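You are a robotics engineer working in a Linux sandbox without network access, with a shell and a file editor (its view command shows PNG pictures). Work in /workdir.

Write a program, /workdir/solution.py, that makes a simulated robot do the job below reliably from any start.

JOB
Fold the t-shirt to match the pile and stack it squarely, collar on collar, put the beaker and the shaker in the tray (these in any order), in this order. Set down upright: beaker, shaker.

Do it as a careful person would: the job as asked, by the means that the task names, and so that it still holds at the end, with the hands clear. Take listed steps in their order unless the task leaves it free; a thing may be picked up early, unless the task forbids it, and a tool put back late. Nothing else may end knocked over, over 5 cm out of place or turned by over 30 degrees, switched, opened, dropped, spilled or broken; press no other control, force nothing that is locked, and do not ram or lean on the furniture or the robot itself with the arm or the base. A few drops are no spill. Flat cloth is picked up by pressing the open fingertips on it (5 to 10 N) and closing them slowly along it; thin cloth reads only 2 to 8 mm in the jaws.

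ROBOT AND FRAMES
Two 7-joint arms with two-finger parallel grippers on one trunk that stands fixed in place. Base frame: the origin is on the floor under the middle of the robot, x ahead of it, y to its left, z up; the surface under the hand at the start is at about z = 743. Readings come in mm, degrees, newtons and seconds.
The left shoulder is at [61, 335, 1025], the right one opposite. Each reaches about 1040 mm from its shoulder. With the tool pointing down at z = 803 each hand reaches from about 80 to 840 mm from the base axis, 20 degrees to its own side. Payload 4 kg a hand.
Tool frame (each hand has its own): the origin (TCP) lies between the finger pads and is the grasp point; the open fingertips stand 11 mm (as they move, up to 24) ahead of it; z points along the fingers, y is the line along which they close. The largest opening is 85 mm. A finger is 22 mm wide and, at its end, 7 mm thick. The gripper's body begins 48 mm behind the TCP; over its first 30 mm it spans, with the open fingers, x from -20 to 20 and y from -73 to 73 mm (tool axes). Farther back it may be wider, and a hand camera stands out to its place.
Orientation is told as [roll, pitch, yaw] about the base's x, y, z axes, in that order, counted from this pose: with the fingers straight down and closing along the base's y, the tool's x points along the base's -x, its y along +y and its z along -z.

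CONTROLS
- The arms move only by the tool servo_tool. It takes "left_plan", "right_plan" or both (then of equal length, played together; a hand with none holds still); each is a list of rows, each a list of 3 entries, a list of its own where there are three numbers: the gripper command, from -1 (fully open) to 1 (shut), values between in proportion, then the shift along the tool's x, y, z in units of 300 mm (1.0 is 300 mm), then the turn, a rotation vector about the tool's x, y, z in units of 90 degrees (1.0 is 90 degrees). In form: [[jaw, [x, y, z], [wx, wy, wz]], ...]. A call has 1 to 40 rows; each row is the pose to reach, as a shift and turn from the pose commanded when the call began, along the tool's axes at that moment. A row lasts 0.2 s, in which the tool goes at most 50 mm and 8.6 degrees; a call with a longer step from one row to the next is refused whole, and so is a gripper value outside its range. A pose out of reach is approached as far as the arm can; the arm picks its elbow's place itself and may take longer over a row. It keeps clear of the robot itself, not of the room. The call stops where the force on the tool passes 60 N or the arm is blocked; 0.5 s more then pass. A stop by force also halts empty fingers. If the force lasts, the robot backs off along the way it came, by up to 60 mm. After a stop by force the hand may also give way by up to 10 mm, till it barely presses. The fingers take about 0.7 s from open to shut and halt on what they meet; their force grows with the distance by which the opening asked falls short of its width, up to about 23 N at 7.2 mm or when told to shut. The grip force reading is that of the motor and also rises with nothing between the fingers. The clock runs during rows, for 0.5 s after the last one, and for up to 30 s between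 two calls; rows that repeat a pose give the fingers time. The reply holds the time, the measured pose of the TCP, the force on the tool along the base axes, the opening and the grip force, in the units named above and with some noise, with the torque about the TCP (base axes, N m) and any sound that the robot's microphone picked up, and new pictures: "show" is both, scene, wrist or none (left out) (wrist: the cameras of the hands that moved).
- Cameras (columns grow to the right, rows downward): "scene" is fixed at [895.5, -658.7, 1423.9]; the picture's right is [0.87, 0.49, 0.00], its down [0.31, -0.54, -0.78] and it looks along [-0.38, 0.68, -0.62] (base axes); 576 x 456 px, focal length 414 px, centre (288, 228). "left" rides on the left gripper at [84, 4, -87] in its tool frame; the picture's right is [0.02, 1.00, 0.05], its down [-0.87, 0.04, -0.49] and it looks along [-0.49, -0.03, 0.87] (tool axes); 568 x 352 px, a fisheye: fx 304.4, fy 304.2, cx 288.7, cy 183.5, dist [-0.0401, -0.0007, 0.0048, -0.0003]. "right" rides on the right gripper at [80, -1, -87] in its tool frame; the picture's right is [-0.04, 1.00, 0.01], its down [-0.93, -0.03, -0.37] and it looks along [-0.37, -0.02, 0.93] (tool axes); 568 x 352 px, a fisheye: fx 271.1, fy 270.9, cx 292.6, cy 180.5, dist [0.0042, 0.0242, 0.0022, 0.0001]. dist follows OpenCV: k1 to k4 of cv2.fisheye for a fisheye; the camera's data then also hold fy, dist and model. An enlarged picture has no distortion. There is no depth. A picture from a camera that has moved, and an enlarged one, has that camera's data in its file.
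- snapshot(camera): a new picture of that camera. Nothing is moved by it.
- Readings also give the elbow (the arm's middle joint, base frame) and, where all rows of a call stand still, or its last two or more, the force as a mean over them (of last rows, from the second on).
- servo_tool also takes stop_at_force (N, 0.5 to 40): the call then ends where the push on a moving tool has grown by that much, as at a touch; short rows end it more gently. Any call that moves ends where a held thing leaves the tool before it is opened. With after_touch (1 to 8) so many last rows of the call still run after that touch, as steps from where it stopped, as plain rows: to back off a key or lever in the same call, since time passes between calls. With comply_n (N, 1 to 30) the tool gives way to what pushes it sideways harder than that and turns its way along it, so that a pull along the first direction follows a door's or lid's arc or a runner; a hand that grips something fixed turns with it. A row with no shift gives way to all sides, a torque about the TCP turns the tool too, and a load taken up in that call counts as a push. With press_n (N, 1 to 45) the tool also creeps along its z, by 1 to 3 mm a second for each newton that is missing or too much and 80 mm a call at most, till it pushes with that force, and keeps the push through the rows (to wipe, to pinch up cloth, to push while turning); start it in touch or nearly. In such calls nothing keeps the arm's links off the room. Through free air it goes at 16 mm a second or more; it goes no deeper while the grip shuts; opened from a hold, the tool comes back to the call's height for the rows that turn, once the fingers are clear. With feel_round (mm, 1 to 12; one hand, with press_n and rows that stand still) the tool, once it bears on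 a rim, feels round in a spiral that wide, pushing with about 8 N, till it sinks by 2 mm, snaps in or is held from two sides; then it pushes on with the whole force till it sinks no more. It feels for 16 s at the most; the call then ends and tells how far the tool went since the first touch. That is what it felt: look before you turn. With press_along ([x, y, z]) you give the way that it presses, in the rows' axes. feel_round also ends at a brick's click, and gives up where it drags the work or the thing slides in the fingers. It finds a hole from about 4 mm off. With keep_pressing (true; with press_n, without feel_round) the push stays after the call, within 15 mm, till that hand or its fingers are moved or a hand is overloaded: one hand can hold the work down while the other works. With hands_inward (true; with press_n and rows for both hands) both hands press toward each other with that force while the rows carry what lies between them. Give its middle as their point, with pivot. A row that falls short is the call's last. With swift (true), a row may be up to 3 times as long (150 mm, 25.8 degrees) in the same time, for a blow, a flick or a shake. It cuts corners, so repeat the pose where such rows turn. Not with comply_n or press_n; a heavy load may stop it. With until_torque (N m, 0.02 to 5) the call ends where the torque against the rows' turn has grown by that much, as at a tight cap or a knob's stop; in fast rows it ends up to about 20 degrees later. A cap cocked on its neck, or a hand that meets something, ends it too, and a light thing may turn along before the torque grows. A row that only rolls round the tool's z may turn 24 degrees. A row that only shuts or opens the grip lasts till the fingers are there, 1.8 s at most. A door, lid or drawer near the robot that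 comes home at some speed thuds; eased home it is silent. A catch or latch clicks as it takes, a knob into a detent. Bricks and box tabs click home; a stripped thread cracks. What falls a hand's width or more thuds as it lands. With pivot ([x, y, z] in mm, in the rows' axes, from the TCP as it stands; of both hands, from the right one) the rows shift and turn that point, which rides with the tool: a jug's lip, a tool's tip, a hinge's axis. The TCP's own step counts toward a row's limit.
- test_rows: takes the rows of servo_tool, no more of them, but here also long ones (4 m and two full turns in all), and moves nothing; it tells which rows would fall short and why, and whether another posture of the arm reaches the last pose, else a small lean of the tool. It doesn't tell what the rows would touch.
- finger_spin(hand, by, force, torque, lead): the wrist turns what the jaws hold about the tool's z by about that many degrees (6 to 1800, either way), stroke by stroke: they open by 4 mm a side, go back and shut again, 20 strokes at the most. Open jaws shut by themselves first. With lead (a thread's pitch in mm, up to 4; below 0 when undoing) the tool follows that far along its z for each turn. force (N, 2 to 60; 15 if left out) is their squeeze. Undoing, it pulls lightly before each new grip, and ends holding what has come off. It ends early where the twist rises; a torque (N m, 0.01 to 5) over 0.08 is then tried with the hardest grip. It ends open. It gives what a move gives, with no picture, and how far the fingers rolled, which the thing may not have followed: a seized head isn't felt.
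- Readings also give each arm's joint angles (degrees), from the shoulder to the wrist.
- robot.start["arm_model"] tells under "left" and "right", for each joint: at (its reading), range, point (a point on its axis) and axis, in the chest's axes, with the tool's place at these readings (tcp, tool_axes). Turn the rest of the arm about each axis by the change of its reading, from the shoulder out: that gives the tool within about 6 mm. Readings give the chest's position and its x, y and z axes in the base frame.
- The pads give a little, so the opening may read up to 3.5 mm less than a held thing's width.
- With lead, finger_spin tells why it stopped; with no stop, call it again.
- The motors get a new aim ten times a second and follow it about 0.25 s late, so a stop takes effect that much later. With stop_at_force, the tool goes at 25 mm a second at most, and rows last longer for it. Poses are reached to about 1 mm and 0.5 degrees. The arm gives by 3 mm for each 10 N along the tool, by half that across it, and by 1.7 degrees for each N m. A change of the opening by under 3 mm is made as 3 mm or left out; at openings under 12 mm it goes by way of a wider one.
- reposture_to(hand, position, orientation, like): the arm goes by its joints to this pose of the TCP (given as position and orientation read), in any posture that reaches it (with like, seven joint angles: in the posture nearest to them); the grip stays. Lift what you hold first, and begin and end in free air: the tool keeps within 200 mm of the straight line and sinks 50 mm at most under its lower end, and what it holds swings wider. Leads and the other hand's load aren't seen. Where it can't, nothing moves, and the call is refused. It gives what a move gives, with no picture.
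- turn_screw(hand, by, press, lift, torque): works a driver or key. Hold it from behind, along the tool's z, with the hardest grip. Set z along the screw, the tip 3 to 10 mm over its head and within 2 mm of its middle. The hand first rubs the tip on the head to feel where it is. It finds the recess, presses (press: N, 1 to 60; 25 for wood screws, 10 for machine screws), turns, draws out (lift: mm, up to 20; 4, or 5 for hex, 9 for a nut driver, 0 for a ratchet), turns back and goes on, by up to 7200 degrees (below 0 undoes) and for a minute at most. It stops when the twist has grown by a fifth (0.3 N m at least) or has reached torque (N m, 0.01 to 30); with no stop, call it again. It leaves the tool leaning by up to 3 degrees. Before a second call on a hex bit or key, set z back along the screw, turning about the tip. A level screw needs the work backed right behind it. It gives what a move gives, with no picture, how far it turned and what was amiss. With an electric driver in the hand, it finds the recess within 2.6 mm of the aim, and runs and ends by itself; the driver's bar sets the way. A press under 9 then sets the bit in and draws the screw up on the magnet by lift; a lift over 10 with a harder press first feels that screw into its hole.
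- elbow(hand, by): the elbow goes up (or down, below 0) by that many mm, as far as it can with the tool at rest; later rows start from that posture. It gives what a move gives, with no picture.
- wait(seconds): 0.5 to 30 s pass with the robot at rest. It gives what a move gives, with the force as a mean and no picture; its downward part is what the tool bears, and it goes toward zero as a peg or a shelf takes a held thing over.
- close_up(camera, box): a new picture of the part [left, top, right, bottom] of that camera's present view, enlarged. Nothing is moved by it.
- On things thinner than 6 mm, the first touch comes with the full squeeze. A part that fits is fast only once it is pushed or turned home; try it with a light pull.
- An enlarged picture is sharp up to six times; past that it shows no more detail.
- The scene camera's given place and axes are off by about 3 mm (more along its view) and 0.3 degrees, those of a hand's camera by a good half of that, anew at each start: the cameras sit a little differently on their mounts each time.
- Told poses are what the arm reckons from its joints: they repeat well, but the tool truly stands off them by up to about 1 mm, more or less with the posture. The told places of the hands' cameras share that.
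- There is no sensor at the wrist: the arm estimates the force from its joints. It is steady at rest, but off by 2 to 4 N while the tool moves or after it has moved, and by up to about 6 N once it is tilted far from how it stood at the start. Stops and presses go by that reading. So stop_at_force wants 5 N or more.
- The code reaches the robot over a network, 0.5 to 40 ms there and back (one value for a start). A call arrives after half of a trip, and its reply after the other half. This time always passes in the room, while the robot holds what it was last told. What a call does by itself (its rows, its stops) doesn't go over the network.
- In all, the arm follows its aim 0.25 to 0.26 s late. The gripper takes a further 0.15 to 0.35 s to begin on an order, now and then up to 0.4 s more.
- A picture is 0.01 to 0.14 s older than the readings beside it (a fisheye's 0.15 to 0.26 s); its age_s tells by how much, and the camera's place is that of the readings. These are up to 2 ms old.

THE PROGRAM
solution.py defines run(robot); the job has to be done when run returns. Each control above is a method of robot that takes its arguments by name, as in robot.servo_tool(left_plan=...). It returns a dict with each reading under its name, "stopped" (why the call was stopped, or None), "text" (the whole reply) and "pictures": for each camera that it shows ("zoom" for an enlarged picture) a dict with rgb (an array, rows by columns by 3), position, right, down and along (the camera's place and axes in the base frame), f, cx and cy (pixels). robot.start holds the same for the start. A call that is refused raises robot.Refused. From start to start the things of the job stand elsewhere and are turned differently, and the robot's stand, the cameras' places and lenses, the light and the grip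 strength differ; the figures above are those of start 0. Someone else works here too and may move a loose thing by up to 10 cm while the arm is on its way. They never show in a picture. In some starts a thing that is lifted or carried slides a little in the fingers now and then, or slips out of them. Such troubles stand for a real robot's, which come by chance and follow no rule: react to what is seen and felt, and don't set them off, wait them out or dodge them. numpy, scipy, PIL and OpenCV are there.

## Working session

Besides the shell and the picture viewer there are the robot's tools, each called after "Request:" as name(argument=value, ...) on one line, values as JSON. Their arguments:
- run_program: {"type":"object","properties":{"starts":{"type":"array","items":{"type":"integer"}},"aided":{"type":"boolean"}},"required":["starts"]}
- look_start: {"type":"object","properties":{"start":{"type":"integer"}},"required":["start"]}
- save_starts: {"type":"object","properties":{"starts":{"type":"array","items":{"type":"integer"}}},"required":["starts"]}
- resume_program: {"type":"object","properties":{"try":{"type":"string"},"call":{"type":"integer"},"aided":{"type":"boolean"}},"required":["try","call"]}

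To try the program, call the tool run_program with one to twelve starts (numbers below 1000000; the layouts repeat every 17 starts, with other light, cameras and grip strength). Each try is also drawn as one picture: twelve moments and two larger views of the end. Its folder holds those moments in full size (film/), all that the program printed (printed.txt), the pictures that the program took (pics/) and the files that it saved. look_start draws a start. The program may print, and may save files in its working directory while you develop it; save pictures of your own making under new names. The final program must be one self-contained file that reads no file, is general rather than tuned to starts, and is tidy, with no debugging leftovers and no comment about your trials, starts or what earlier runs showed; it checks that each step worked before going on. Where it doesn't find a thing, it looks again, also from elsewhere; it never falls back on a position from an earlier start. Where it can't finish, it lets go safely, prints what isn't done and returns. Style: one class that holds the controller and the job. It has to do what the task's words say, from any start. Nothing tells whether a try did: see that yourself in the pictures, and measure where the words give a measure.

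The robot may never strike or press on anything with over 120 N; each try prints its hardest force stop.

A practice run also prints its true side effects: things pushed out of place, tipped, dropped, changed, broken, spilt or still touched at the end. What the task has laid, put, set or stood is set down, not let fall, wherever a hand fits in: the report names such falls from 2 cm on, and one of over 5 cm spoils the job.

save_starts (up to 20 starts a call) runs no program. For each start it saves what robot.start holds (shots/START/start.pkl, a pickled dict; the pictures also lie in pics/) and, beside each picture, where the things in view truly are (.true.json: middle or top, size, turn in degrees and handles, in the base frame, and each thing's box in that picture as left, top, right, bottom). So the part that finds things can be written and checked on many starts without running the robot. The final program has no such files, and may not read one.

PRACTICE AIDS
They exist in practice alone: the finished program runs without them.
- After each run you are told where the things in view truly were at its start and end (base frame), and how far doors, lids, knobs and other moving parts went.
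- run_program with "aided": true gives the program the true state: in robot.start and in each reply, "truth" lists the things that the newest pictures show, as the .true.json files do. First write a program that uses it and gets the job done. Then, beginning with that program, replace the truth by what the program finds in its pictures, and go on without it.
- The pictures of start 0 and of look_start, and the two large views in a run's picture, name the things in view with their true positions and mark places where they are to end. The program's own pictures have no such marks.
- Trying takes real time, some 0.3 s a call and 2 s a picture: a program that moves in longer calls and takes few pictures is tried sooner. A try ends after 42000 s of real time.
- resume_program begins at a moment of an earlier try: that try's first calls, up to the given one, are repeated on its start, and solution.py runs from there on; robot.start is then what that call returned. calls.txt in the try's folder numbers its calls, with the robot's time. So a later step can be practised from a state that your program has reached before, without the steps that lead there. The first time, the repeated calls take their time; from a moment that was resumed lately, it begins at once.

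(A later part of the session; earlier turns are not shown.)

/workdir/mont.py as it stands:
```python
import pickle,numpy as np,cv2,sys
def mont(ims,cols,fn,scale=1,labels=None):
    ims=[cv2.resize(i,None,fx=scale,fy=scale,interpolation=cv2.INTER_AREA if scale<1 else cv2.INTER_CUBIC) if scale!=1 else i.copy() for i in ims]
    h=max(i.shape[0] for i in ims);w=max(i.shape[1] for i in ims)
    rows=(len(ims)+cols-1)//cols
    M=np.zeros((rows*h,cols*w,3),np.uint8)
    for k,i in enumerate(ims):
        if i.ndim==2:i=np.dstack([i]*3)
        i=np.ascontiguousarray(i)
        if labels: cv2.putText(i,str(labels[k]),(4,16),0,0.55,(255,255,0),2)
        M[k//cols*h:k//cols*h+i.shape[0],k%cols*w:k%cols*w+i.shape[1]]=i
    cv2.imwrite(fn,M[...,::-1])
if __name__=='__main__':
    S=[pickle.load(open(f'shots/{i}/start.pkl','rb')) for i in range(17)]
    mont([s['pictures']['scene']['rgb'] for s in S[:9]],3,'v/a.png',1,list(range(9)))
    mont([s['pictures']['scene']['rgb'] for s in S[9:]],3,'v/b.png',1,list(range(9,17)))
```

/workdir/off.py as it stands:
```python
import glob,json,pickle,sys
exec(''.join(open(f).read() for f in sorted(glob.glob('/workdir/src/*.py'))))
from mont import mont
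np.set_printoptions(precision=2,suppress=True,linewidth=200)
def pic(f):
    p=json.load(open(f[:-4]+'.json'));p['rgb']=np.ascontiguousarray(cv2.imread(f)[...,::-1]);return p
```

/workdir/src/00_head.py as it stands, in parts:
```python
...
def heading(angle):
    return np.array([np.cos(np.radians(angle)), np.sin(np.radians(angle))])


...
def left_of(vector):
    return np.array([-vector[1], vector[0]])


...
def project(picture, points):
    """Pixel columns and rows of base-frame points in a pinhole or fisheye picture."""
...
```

Request:
run_program(starts=[2,3,4,5,9,16], aided=true)

```text
start 2: the program ran to its end; ended at 220 s after 123 calls; force stops 0; side effects: none; picture: runs/007_start2/film.png
truly, at the start (base frame, mm): teal t-shirt middle [582.0, 338.0, 764.0], its own corners (two of the hem, then the upper outer ends) [[553.0, 299.0, 732.0], [569.0, 363.0, 732.0], [574.0, 433.0, 732.0], [602.0, 262.0, 732.0]], the middle of its top edge [582.0, 376.0, 783.0], 19% lying open; beaker middle [707.0, 174.0, 760.0], turned 42.0 degrees; tray top [606.0, -423.0, 736.0], turned -102.0 degrees; shaker middle [795.0, 263.0, 771.0], turned 44.0 degrees; folded teal t-shirt middle [424.0, -380.0, 762.0], turned -99.0 degrees; folded teal t-shirt middle [437.0, -377.0, 741.0], turned -102.0 degrees
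truly, at the end (base frame, mm): teal t-shirt middle [551.0, 27.0, 750.0], its own corners (two of the hem, then the upper outer ends) [[601.0, 113.0, 732.0], [520.0, 158.0, 733.0], [412.0, 62.0, 733.0], [657.0, 58.0, 732.0]], the middle of its top edge [497.0, 17.0, 767.0], 33% lying open; beaker middle [618.0, -666.0, 760.0], turned -57.0 degrees; tray top [606.0, -423.0, 736.0], turned -102.0 degrees; shaker middle [503.0, -648.0, 771.0], turned -31.0 degrees
 up=70) for hand, at in poses.items()})
    ~~~~~~~~~~~^^^^^^^^^^^^^^^^^^^^^^^^^^^^^^^^^^^^^^^^^^^^^^^^^^^^^^^^^^^^
  File "solution.py", line 382, in travel
    raise Trouble(f"the {hand} hand does not get to {np.rint(goal[:3])}")
<run_path>.Trouble: the right hand does not get to [586. 110. 801.]

start 3: the program ran to its end; ended at 254 s after 164 calls; force stops 0; side effects: none; picture: runs/007_start3/film.png
truly, at the start (base frame, mm): teal t-shirt middle [455.0, 174.0, 777.0], its own corners (two of the hem, then the upper outer ends) [[425.0, 136.0, 745.0], [442.0, 200.0, 745.0], [449.0, 270.0, 745.0], [473.0, 98.0, 744.0]], the middle of its top edge [456.0, 212.0, 795.0], 18% lying open; beaker middle [641.0, 331.0, 772.0], turned 57.0 degrees; tray top [661.0, -432.0, 748.0], turned -72.0 degrees; shaker middle [621.0, 55.0, 780.0], turned -51.0 degrees; folded teal t-shirt middle [438.0, -470.0, 774.0], turned -89.0 degrees; folded teal t-shirt middle [448.0, -465.0, 753.0], turned -92.0 degrees
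truly, at the end (base frame, mm): teal t-shirt middle [414.0, 150.0, 748.0], its own corners (two of the hem, then the upper outer ends) [[332.0, 406.0, 757.0], [488.0, 185.0, 760.0], [295.0, -70.0, 713.0], [599.0, 250.0, 744.0]], the middle of its top edge [518.0, 9.0, 745.0], 65% lying open; beaker middle [800.0, -577.0, 772.0], turned -2.0 degrees; tray top [661.0, -432.0, 748.0], turned -72.0 degrees; shaker middle [720.0, -669.0, 780.0], turned -103.0 degrees

start 4: the program ran to its end; ended at 274 s after 164 calls; force stops 0; side effects: none; picture: runs/007_start4/film.png
truly, at the start (base frame, mm): teal t-shirt middle [533.0, 222.0, 774.0], its own corners (two of the hem, then the upper outer ends) [[512.0, 178.0, 742.0], [514.0, 245.0, 742.0], [505.0, 314.0, 742.0], [567.0, 152.0, 742.0]], the middle of its top edge [525.0, 259.0, 793.0], 18% lying open; beaker middle [756.0, 92.0, 769.0], turned 60.0 degrees; tray top [545.0, -509.0, 745.0], turned -112.0 degrees; shaker middle [669.0, -2.0, 778.0], turned -35.0 degrees; folded teal t-shirt middle [348.0, -492.0, 772.0], turned -103.0 degrees; folded teal t-shirt middle [358.0, -492.0, 751.0], turned -105.0 degrees; tray middle [545.0, -509.0, 748.0], turned -112.0 degrees
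truly, at the end (base frame, mm): teal t-shirt middle [424.0, 98.0, 748.0], its own corners (two of the hem, then the upper outer ends) [[445.0, 262.0, 756.0], [623.0, 121.0, 742.0], [421.0, -122.0, 742.0], [528.0, 126.0, 743.0]], the middle of its top edge [353.0, -40.0, 742.0], 51% lying open; beaker middle [663.0, -795.0, 769.0], turned -12.0 degrees; tray top [545.0, -509.0, 745.0], turned -112.0 degrees; shaker middle [562.0, -746.0, 778.0], turned -103.0 degrees

start 5: the program ran to its end; ended at 244 s after 162 calls; force stops 2, the hardest at 75 N; side effects: none; picture: runs/007_start5/film.png
truly, at the start (base frame, mm): teal t-shirt middle [579.0, 180.0, 778.0], its own corners (two of the hem, then the upper outer ends) [[563.0, 134.0, 746.0], [558.0, 201.0, 746.0], [541.0, 269.0, 746.0], [621.0, 114.0, 745.0]], the middle of its top edge [567.0, 216.0, 796.0], 18% lying open; beaker middle [752.0, 394.0, 770.0], turned 89.0 degrees; tray top [766.0, -434.0, 749.0], turned -96.0 degrees; shaker middle [701.0, 236.0, 780.0], turned 171.0 degrees; folded teal t-shirt middle [569.0, -484.0, 775.0], turned -90.0 degrees; folded teal t-shirt middle [579.0, -481.0, 754.0], turned -93.0 degrees; tray middle [766.0, -434.0, 752.0], turned -96.0 degrees
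truly, at the end (base frame, mm): teal t-shirt middle [633.0, -15.0, 772.0], its own corners (two of the hem, then the upper outer ends) [[735.0, -17.0, 757.0], [669.0, -61.0, 754.0], [710.0, -18.0, 745.0], [625.0, -45.0, 755.0]], the middle of its top edge [614.0, 84.0, 758.0], 21% lying open; beaker middle [679.0, -702.0, 770.0], turned 5.0 degrees; tray top [766.0, -434.0, 749.0], turned -96.0 degrees; shaker middle [782.0, -643.0, 780.0], turned 106.0 degrees

start 9: the program ran to its end; ended at 247 s after 162 calls; force stops 0; side effects: shop tray was pushed out of place; picture: runs/007_start9/film.png
truly, at the start (base frame, mm): teal t-shirt middle [448.0, 167.0, 764.0], its own corners (two of the hem, then the upper outer ends) [[442.0, 119.0, 733.0], [424.0, 183.0, 732.0], [394.0, 247.0, 733.0], [502.0, 111.0, 732.0]], the middle of its top edge [429.0, 200.0, 783.0], 18% lying open; beaker middle [526.0, 297.0, 757.0], turned 75.0 degrees; tray top [774.0, -459.0, 736.0], turned -75.0 degrees; shaker middle [607.0, 30.0, 768.0], turned 117.0 degrees; folded teal t-shirt middle [572.0, -479.0, 762.0], turned -78.0 degrees; folded teal t-shirt middle [582.0, -474.0, 741.0], turned -80.0 degrees
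truly, at the end (base frame, mm): teal t-shirt middle [425.0, 37.0, 741.0], its own corners (two of the hem, then the upper outer ends) [[375.0, 218.0, 760.0], [440.0, 209.0, 755.0], [531.0, -106.0, 746.0], [607.0, 40.0, 740.0]], the middle of its top edge [435.0, -149.0, 733.0], 50% lying open; beaker middle [827.0, -521.0, 757.0], turned 48.0 degrees; tray top [764.0, -742.0, 736.0], turned -98.0 degrees; shaker middle [787.0, -637.0, 768.0], turned 61.0 degrees

start 16: the program ran to its end; ended at 302 s after 240 calls; force stops 0; side effects: none; picture: runs/007_start16/film.png
truly, at the start (base frame, mm): teal t-shirt middle [399.0, 292.0, 774.0], its own corners (two of the hem, then the upper outer ends) [[366.0, 256.0, 742.0], [389.0, 319.0, 742.0], [401.0, 388.0, 742.0], [411.0, 215.0, 742.0]], the middle of its top edge [403.0, 330.0, 793.0], 18% lying open; beaker middle [608.0, 256.0, 771.0], turned 132.0 degrees; tray top [620.0, -410.0, 745.0], turned -82.0 degrees; shaker middle [530.0, 246.0, 780.0], turned -142.0 degrees; folded teal t-shirt middle [425.0, -431.0, 772.0], turned -82.0 degrees; folded teal t-shirt middle [436.0, -424.0, 751.0], turned -84.0 degrees
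truly, at the end (base frame, mm): teal t-shirt middle [399.0, 292.0, 774.0], its own corners (two of the hem, then the upper outer ends) [[366.0, 256.0, 742.0], [389.0, 319.0, 742.0], [401.0, 388.0, 742.0], [411.0, 215.0, 742.0]], the middle of its top edge [403.0, 330.0, 793.0], 18% lying open; beaker middle [617.0, 250.0, 771.0], turned 151.0 degrees; tray top [620.0, -410.0, 745.0], turned -82.0 degrees; shaker middle [703.0, -636.0, 780.0], turned -167.0 degrees
       ~~~~~~~~^^
  File "solution.py", line 947, in main
    s.clear_the_table()
    ~~~~~~~~~~~~~~~~~^^
  File "solution.py", line 777, in clear_the_table
    raise Trouble("the cups could not be moved out of the shirt's way")
<run_path>.Trouble: the cups could not be moved out of the shirt's way
```

```bash
cd /workdir; for d in runs/007_*; do echo; echo $d; grep -E '^(TABLE|CUP|THERE|TROUB|VARI|SEE|STRE|END)' $d/log.txt | head -50 | sed "s/[(')]//g; s/CUP //; s/THERE //; s/STRETCH/S/" | tr '\n' ';' | cut -c1-900; done
```

```text
runs/007_start16
TABLE [238.   0.] 4.8 [-747.4  999.5] pile [ 149.9 -447. ] [-0.5 -2.1] [0,225,186,31];shaker [2,-4], -2 0;True;beaker None 0;beaker None 0;beaker [44,442], -8 0;False;beaker None 0;beaker [62,446], -12 0;False;beaker None 0;beaker [83,456], -23 0;beaker [130,447], -35 0;TROUBLE the beaker was not found standing;beaker None 0;beaker None 0;beaker [45,440], -8 0;False;beaker None 0;beaker [61,447], -13 0;False;beaker None 0;beaker [76,451], -17 0;False;beaker None 0;beaker [90,457], -25 0;beaker [139,455], -38 0;TROUBLE the beaker was not found standing;beaker None 0;beaker None 0;beaker [46,441], -8 0;False;beaker None 0;beaker [73,453], -20 0;False;beaker None 0;beaker [90,460], -26 0;beaker [137,453], -36 0;TROUBLE the beaker was not found standing;beaker None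 0;beaker None 0;beaker [49,442], -11 0;True;beaker None 0;beaker [65,447], -14 0;False;beaker None 0;beaker [87,458], -26 0;beak

runs/007_start2
TABLE [357.9   0. ] -12.8 [-680.7  675.4] pile [ 145. -358.] [-3.7 -1.1] [0,224,186,35];beaker [-4,-3], 1 0;True;shaker [-3,-1], -2 0;True;VARIANT A 1 40;SEE 74 area 25532;S 325 -0.7 0.0 0.0;SEE 104 area 46984;END w522 cpu3;

runs/007_start3
TABLE [310.2   0. ] -1.2 [-784.3  576.7] pile [ 135.3 -467.3] [-2.8 -0.2] [0,224,187,39];shaker [-1,-3], -2 0;True;beaker [0,-2], 1 0;True;VARIANT B2 0 30;SEE 72 area 25804;SEE 99 area 56340;SEE 123 area 52236;S 466 -0.3 5.9 3.8;S 491 1.3 6.3 4.5;S 516 3.7 6.6 5.2;SEE 151 area 96736;END w893 cpu4;

runs/007_start4
TABLE [303.4   0. ] -11.2 [-783.3  576.1] pile [ 141.6 -473.2] [2.  0.3] [1,225,186,35];shaker [2,-2], -3 0;True;beaker [1,-4], 1 0;True;VARIANT B2 1 40;SEE 73 area 26304;SEE 100 area 48380;SEE 124 area 51680;S 401 2.3 3.1 3.9;S 426 4.0 3.1 4.4;SEE 151 area 75420;END w1069 cpu4;

runs/007_start5
TABLE [427.2   0. ] -0.2 [-775.9  586.5] pile [ 145.7 -485.6] [ 1.8 -2.2] [0,224,186,36];shaker [5,-2], -2 0;True;beaker [2,4], 0 0;True;beaker [2,-3], 1 0;True;VARIANT A 0 40;SEE 89 area 26444;S 325 -24.2 0.0 3.2;SEE 115 area 43496;S 63 9.9 5.5 0.0;SEE 148 area 29604;END w770 cpu4;

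runs/007_start9
TABLE [310.2   0. ] 13.0 [-892.2  470.6] pile [ 147.7 -524.4] [0.  1.2] [1,225,186,37];shaker [-1,2], -3 0;True;beaker [0,0], 1 0;True;VARIANT B3 0 40;SEE 71 area 25312;SEE 98 area 34260;SEE 122 area 52368;S 364 2.3 8.0 6.9;S 389 4.6 8.4 7.6;SEE 149 area 74656;END w1114 cpu4;
```

```bash
cd /workdir; cat > mm.py <<'E'
import sys,cv2,glob,numpy as np
from mont import mont
# mm.py RUN [scale] [first] [last] [starts..]: rows of shirt maps, cropped round the shirt
run=sys.argv[1];scale=float(sys.argv[2]) if len(sys.argv)>2 else 1
a=int(sys.argv[3]) if len(sys.argv)>3 else 0;b=int(sys.argv[4]) if len(sys.argv)>4 else 99
ds=[f'runs/{run}_start{i}' for i in sys.argv[5:]] or sorted(glob.glob(f'runs/{run}_*'),key=lambda d:int(d.split('start')[1].split('_')[0]))
rows=[sorted(glob.glob(d+'/map*.jpg'))[a:b] for d in ds];rows=[r for r in rows if r];n=min(max(map(len,rows)),int(1800/(300*scale)));ims=[];lab=[]
for r in rows:
    for f in r:
        m=np.load(f.replace('map','see').replace('.jpg','.npz'))['mask'][::-1,::-1];p=np.argwhere(m);c=(p.min(0)+p.max(0))//2
        im=np.pad(cv2.imread(f)[...,::-1],((150,150),(150,150),(0,0)));ims.append(im[c[0]:c[0]+300,c[1]:c[1]+300]);lab.append(f.split('start')[1].replace('/map',':')[:-4])
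    k=-len(r)%n;ims+=[np.zeros((300,300,3),np.uint8)]*k;lab+=['']*k
mont(ims,n,'v/a.png',scale,lab)
E
python3 - <<'E'
import pickle,glob,cv2,json
from mont import mont
ims=[]
for i in(3,4,9):
    for f in sorted(glob.glob(f'runs/007_start{i}/pics/*zoom.json')):
        if json.load(open(f))['along'][2]>-0.6: ims.append(cv2.imread(f[:-4]+'png')[...,::-1])
print(len(ims))
if ims: mont(ims,5,'v/b.png',.5)
E
python3 mm.py 007 1 1 9; for i in 2 5; do grep -E 'pinch|two' runs/007_start$i/log.txt | grep -v 'travel\|look\|rest' | head -4 | sed -E 's/ j\[[^]]*\]//g; s/<main<run//' | cut -c1-220; done
```

```text
0
#93 servo pinch<two<main w206 t174.9 L[574,418] h10.0 [0,0,0] g40.0 F[1.1 3.4 0.5] R[607,278] h18.6 [-4,35,0] g40.0 F[-2.   0.1  4.4]
#94 servo pinch<two<main w441 t185.4 L[575,417] h7.6 [0,0,0] g8.0 F[1.5 0.9 8.1] R[611,281] h18.6 [-4,36,1] g6.8 F[-2.3  2.3  8. ]
#95 servo two w486 t188.2 L[619,318] h393.3 [-10,24,0] g0.0 F[-0.7  1.6  0.3] R[575,60] h393.0 [-11,30,-1] g0.0 F[-1.   1.6 -1.6] STOP stopped in row 11 (left hand): the held thing left the tool; the commanded pose is no
#96 servo two w493 t189.5 L[633,307] h480.5 [-13,30,0] g0.0 F[0.  0.5 0.7] R[561,-11] h480.3 [-13,30,0] g0.0 F[-1.4 -0.7 -1.2]
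#104 servo pinch<two<main w219 t164.4 L[548,256] h9.8 [-62,0,0] g40.0 F[-0.7  1.5  0.4] R[623,130] h12.0 [84,5,0] g40.5 F[-0.5 -1.1  4.4]
#105 servo pinch<two<main w325 t168.9 L[549,256] h6.8 [-62,0,0] g8.5 F[-0.8 -0.4  7.4] R[623,131] h12.1 [84,5,0] g6.4 F[-0.8 -0.6  8.2]
#106 servo two w392 t172.1 L[624,217] h478.5 [-2,30,-1] g9.2 F[ -0.5 -22.9  -0.5] R[620,-42] h475.4 [1,30,1] g6.9 F[ 3.2 22.2  0.9]
#107 servo two w407 t173.0 L[631,273] h479.6 [2,30,1] g0.0 F[-1.7  0.3  0.3] R[632,-91] h480.3 [-1,30,-2] g3.2 F[ 1.9 -3.1  2.1] STOP stopped in row 1 (left hand): the held thing left the tool; the commanded pose is now 
```

View /workdir/v/a.png

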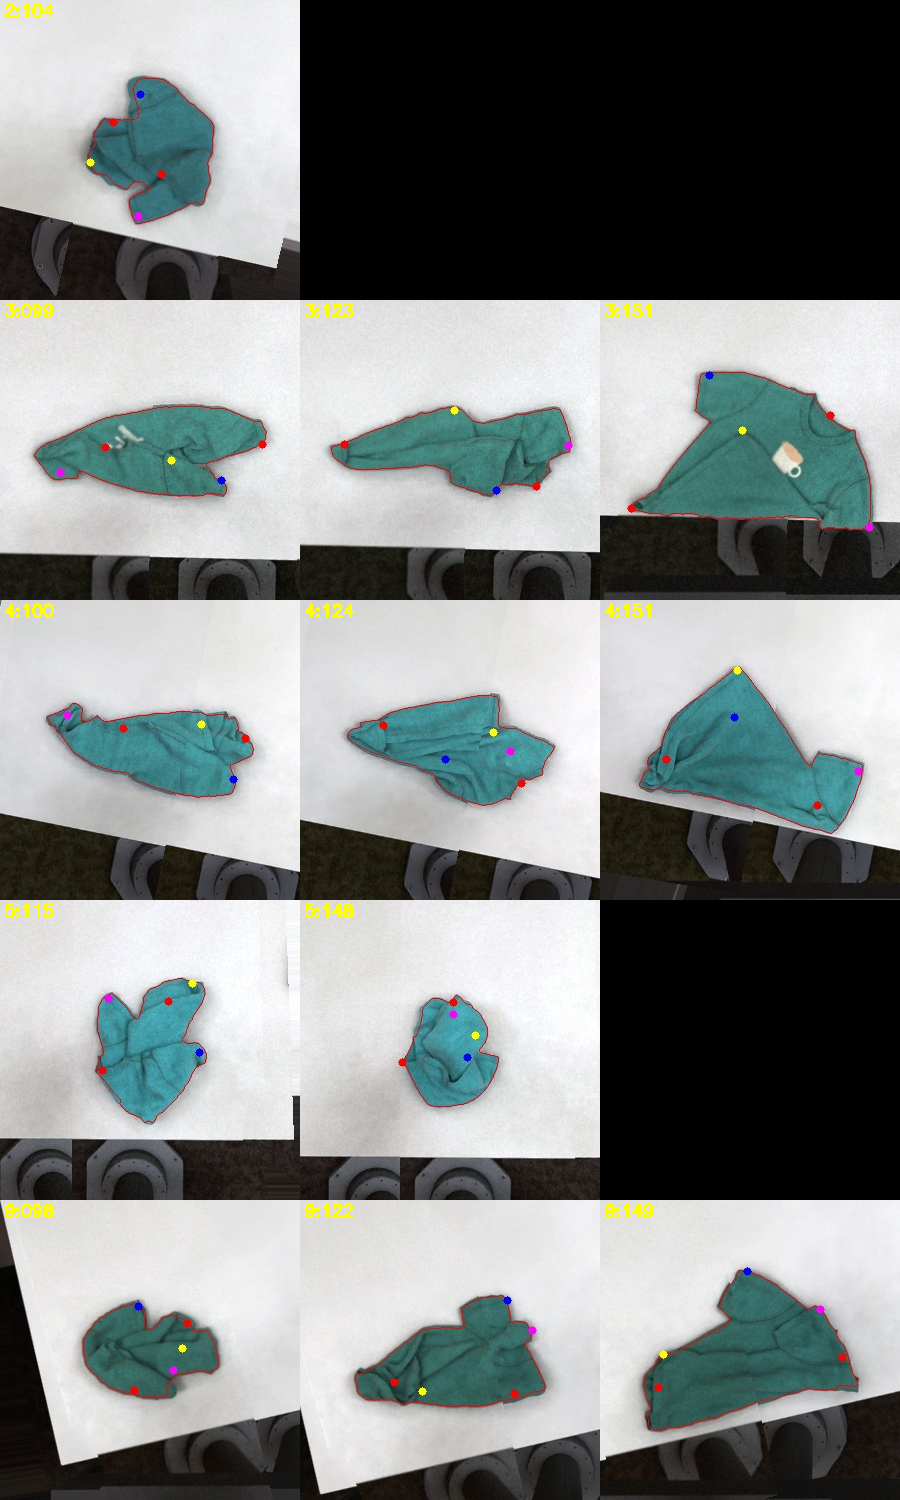

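```bash
cd /workdir
cat > t3.py <<'E'
from off import *
z=sorted(glob.glob('runs/007_start3/pics/*zoom.png'))[-4:]
p=pic(z[1]);N=np.array([518,9.]);ax=heading(-37);s=.6
A,B=np.meshgrid(np.arange(60,-460,-s),np.arange(300,-300,-s),indexing='ij')
P=N+A[...,None]*ax+B[...,None]*left_of(ax);c,r=project(p,np.dstack([P,np.full(A.shape,747.)]).astype(np.float32))
im=cv2.remap(p['rgb'],c,r,cv2.INTER_CUBIC);im=(im*2.).clip(0,255).astype(np.uint8)
for a in range(-450,60,50): cv2.line(im,(0,int((60-a)/s)),(1000,int((60-a)/s)),(255,0,0) if a==0 else(90,90,255),1)
for a in range(-250,300,50): cv2.line(im,(int((300-a)/s),0),(int((300-a)/s),1000),(255,0,0) if a==0 else(90,90,255),1)
mont([im],1,'v/a.png')
E
python3 t3.py; grep -E 'carry_cup|take_cup' runs/007_start9/log.txt | grep servo | grep -v sight| sed -E 's/ j\[[^]]*\]//g; s/<[a-z_<]*//' | cut -c1-110 | tail -9; tail -3 runs/007_start9/film/../calls.txt
```

```text
#53 servo take_cup w86 t88.0 R[530,304] h23.9 [54,30,0] g51.2 F[-0.4  1.5  0.8]
#54 servo set_gap w86 t88.7 R[530,304] h23.9 [53,30,0] g51.2 F[-0.5  1.5  0.9]
#55 servo carry_cup w87 t89.4 R[532,304] h34.3 [53,30,0] g51.2 F[-0.5  1.3 -2.8]
#56 servo carry_cup w97 t98.7 R[799,-463] h35.8 [26,30,0] g51.2 F[ 0.1  1.7 -1.2]
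#57 servo carry_cup w99 t100.5 R[833,-518] h36.3 [26,30,0] g51.2 F[ 1.3  1.5 -1.7]
#58 servo carry_cup w100 t101.2 R[833,-516] h34.5 [26,30,0] g51.2 F[-0.8  2.3 -1.3]
#60 servo carry_cup w103 t104.6 R[834,-516] h24.2 [26,30,0] g51.2 F[-1.   2.1  0.6] STOP stopped in row 9 (rig
#61 servo carry_cup w105 t106.3 R[834,-516] h23.8 [26,30,0] g73.6 F[-0.7  2.2 -0.1]
#63 servo carry_cup w107 t109.2 R[834,-515] h149.6 [26,30,0] g73.6 F[-0.5  1.8  0.5]
160 246.4 s servo_tool
161 247.4 s wait
162 247.4 s close_up
```

View /workdir/v/a.png

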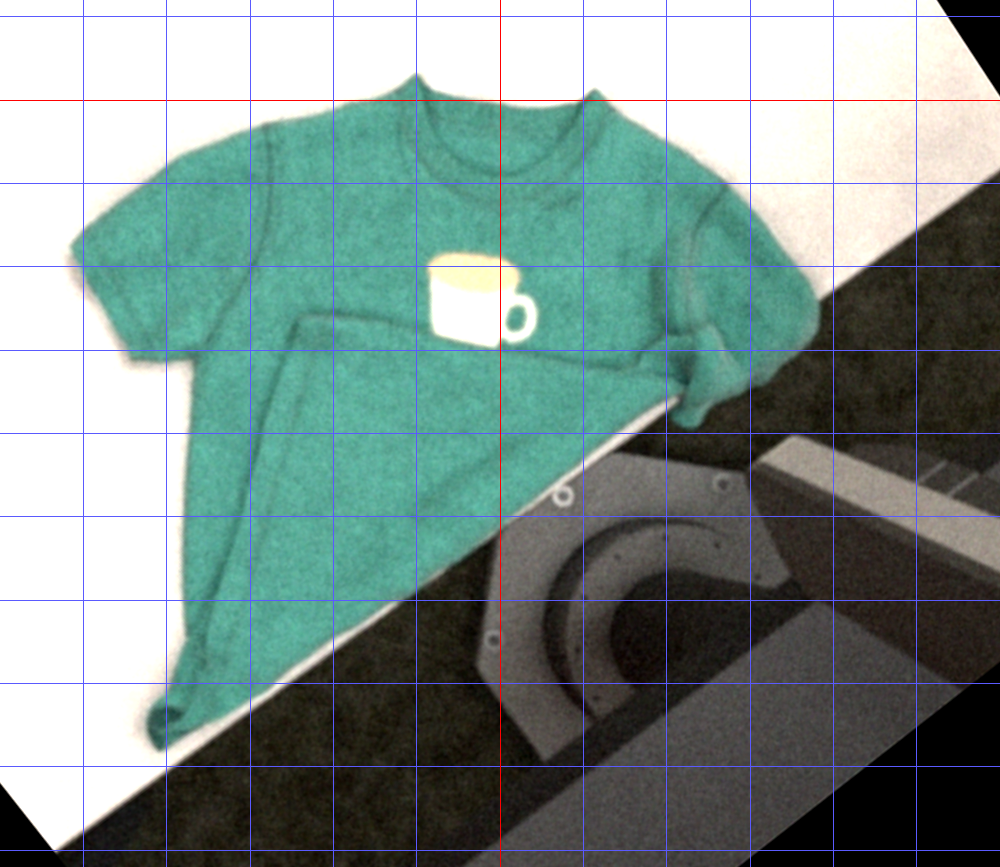

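```bash
cd /workdir && ls && wc -l src/* && cat src/00_head.py src/10_view.py
```

```text
base.py
build.py
dbg.py
e1.py
e2.py
e3.py
ed.py
geo.py
m.py
mm.py
mont.py
off.py
pics
runs
shots
solution.py
src
start0
t1.py
t2.py
t3.py
v
  140 src/00_head.py
   70 src/10_view.py
  187 src/20_motion.py
  171 src/30_survey.py
  213 src/40_cups.py
   51 src/50_cloth.py
  832 total
"""Fold a crumpled t-shirt onto its pile, then stand the beaker and the shaker in the tray.

Lengths are in mm and angles in degrees, in the base frame. A hand's pose is the vector
[x, y, z, turn, lean, roll, gap] of its fingertips. With all angles zero the fingers point
down and close along y, with the camera on the far side; turn is about the vertical, lean
tips the fingers toward the camera's side and roll tips them along their closing line.
"""
import cv2
import numpy as np
from scipy import ndimage
from scipy.optimize import least_squares
from scipy.sparse import coo_matrix
from scipy.sparse.csgraph import dijkstra
from scipy.spatial import cKDTree
from scipy.spatial.transform import Rotation

HANDS = ("left", "right")
SIDE = {"left": 1, "right": -1}
OTHER = {"left": "right", "right": "left"}
X, Y, Z, TURN, LEAN, ROLL, GAP = range(7)
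OPEN = 85.0                 # widest opening of the jaws
TIP = 24.0                  # shut fingertips ahead of the TCP
TABLE_GUESS = 743.0         # told height of the table, refined by touch
DEPTH = 600.0               # how far beyond the table's near edge the hands may work
CELL = 2.0                  # cell size of the maps of the table
MAP_ORIGIN = np.array([100.0, -1000.0])
MAP_SHAPE = (550, 1000)
# For each cup: the height at which it is gripped, and its height over its radius.
CUPS = {"beaker": {"grip": 34.0, "tallness": 2.0}, "shaker": {"grip": 44.0, "tallness": 2.8}}


class Trouble(Exception):
    """A step did not work out."""


def unit(vector):
    return np.asarray(vector, float) / (np.linalg.norm(vector) + 1e-9)


def heading(angle):
    return np.array([np.cos(np.radians(angle)), np.sin(np.radians(angle))])


def bearing(vector):
    return float(np.degrees(np.arctan2(vector[1], vector[0])))


def left_of(vector):
    return np.array([-vector[1], vector[0]])


def wrap(angle, period=360.0):
    return (angle + period / 2) % period - period / 2


def distance(a, b):
    return float(np.linalg.norm(np.subtract(a, b)))


def pose(xy, z, turn=0.0, lean=0.0, roll=0.0, gap=0.0):
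    return np.array([xy[0], xy[1], z, turn, lean, roll, gap], float)


def changed(old, xy=None, z=None, turn=None, lean=None, roll=None, gap=None, up=0.0):
    """A copy of a pose with some of its entries replaced."""
    new = np.array(old, float)
    if xy is not None:
        new[:2] = xy
    for index, value in ((Z, z), (TURN, turn), (LEAN, lean), (ROLL, roll), (GAP, gap)):
        if value is not None:
            new[index] = value
    new[Z] += up
    return new


def tool_axes(at):
    angles = [at[TURN], -at[LEAN], at[ROLL]]
    return Rotation.from_euler("ZYX", angles, degrees=True).as_matrix() * [1, -1, -1]


def to_cells(points):
    return (np.asarray(points, float)[..., :2] - MAP_ORIGIN) / CELL


def to_points(cells):
    return np.asarray(cells, float) * CELL + MAP_ORIGIN


def sample(layer, points):
    """The values of a map at points of the table."""
    cells = np.clip(np.rint(to_cells(points)).astype(int), 0, np.array(MAP_SHAPE) - 1)
    return layer[cells[..., 0], cells[..., 1]]


def disc(radius):
    size = 2 * int(round(radius / CELL)) + 1
    return cv2.getStructuringElement(cv2.MORPH_ELLIPSE, (size, size))


def morph(mask, operation, radius):
    return cv2.morphologyEx(mask.astype(np.uint8), operation, disc(radius)) > 0


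def blobs(mask, least_area):
    """The connected parts of a map that cover at least that area, largest first."""
    count, labels, stats, _ = cv2.connectedComponentsWithStats(mask.astype(np.uint8))
    areas = stats[:, cv2.CC_STAT_AREA] * CELL ** 2
    return [labels == k for k in sorted(range(1, count), key=lambda k: -areas[k])
            if areas[k] >= least_area]


def outline(mask):
    """The outer border of a map's largest part, counter-clockwise seen from above."""
    contours, _ = cv2.findContours(mask.astype(np.uint8), cv2.RETR_EXTERNAL, cv2.CHAIN_APPROX_NONE)
    return to_points(max(contours, key=cv2.contourArea)[:, 0, ::-1])


def middle(mask):
    return to_points(np.argwhere(mask).mean(0))


GRID = to_points(np.moveaxis(np.indices(MAP_SHAPE), 0, -1)).astype(np.float32)


def project(picture, points):
    """Pixel columns and rows of base-frame points in a pinhole or fisheye picture."""
    axes = np.array([picture["right"], picture["down"], picture["along"]], np.float32)
    local = (points - np.asarray(picture["position"], np.float32)) @ axes.T
    x, y, z = np.moveaxis(local, -1, 0)
    if picture.get("model") == "fisheye":
        radius = np.hypot(x, y) + 1e-6
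        angle = np.arctan2(radius, z)
        scale = angle * np.polyval(np.float32([*picture["dist"][::-1], 1]), angle ** 2) / radius
    else:
        scale = 1 / np.maximum(z, 1e-3)
    columns = picture["cx"] - 0.5 + picture["f"] * x * scale
    rows = picture["cy"] - 0.5 + picture.get("fy", picture["f"]) * y * scale
    return np.where(z > 1, columns, -9).astype(np.float32), rows.astype(np.float32)


def box_corners(xs, ys, zs):
    return np.array([[x, y, z] for x in xs for y in ys for z in zs], float)


def gripper_boxes(gap):
    """Boxes in the tool frame around the fingers, their links and the gripper's body."""
    tip = TIP - 13 * (gap / OPEN) ** 3
    boxes = [box_corners((-20, 20), (-45, 45), (-80, -60))]
    for side in (-1, 1):
        inner = side * gap / 2
        boxes.append(box_corners((-11, 11), (inner, inner + side * 10), (tip - 40, tip)))
        boxes.append(box_corners((-19, 19), (inner, inner + side * 32), (-80, tip - 40)))
    return boxes


def table_view(picture, height, hidden=None):
    """A picture laid onto a level plane, balanced on the table's colour and sorted by hue."""
    points = np.dstack([GRID, np.full(MAP_SHAPE, height, np.float32)])
    columns, rows = project(picture, points)
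    free = np.ones(picture["rgb"].shape[:2], np.uint8) if hidden is None else 1 - hidden
    seen = cv2.remap(free, columns, rows, cv2.INTER_NEAREST) > 0
    rgb = cv2.remap(picture["rgb"], columns, rows, cv2.INTER_LINEAR, borderMode=cv2.BORDER_REPLICATE)
    return {"rgb": rgb.astype(np.float32), "seen": seen, "eye": np.array(picture["position"], float)}


def sort_colours(view, table):
    """Add masks of the cloth's, the beaker's and the brown things' hues to a view."""
    pixels = view["rgb"][view["seen"] & table][::7]
    if len(pixels) < 20:
        raise Trouble("the table is not in view")
    white = np.median(pixels[pixels[:, 0] >= 0.8 * np.percentile(pixels[:, 0], 95)], axis=0)
    view["rgb"] = (view["rgb"] + 2) / (white + 2)
    red, green, blue = np.moveaxis(cv2.GaussianBlur(view["rgb"], (0, 0), 0.7), -1, 0)
    a, b = np.log(green / red), np.log(blue / green)
    lit = view["seen"] & (red + green > 0.15)
    view["cloth"] = lit & (a > 0.25) & (np.abs(b) < 0.6 * a)
    view["beaker"] = lit & (b < -0.17) & (b < 1.8 * a) & (a < 0.1) & (red > 0.35)
    view["brown"] = lit & (a < -0.16) & (b > 1.7 * a) & (green < 0.65)
    view["pale"] = lit & (red > 0.5) & (np.hypot(a, b) < 0.16)
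    return view


def filled(mask):
    return ndimage.binary_fill_holes(mask)


def hull(mask):
    corners = cv2.convexHull(np.argwhere(mask)[:, ::-1].astype(np.int32))
    return cv2.fillConvexPoly(np.zeros(MAP_SHAPE, np.uint8), corners, 1) > 0


def clearance_map(mask):
    """Each cell's distance from the nearest cell of the mask."""
    return cv2.distanceTransform((~mask).astype(np.uint8), cv2.DIST_L2, 5) * CELL


def rectangle(points):
    """Centre, unit long axis, length and width of the smallest rectangle around points."""
    centre, (length, width), angle = cv2.minAreaRect(np.float32(points))
    if width > length:
        length, width, angle = width, length, angle + 90
    return np.array(centre), heading(angle), length, width


def raised(view, points, plane, height):
    """Where points seen on a plane truly are if they lie that much above it."""
    eye = view["eye"]
    return eye[:2] + (points - eye[:2]) * (1 - height / (eye[2] - plane))
```

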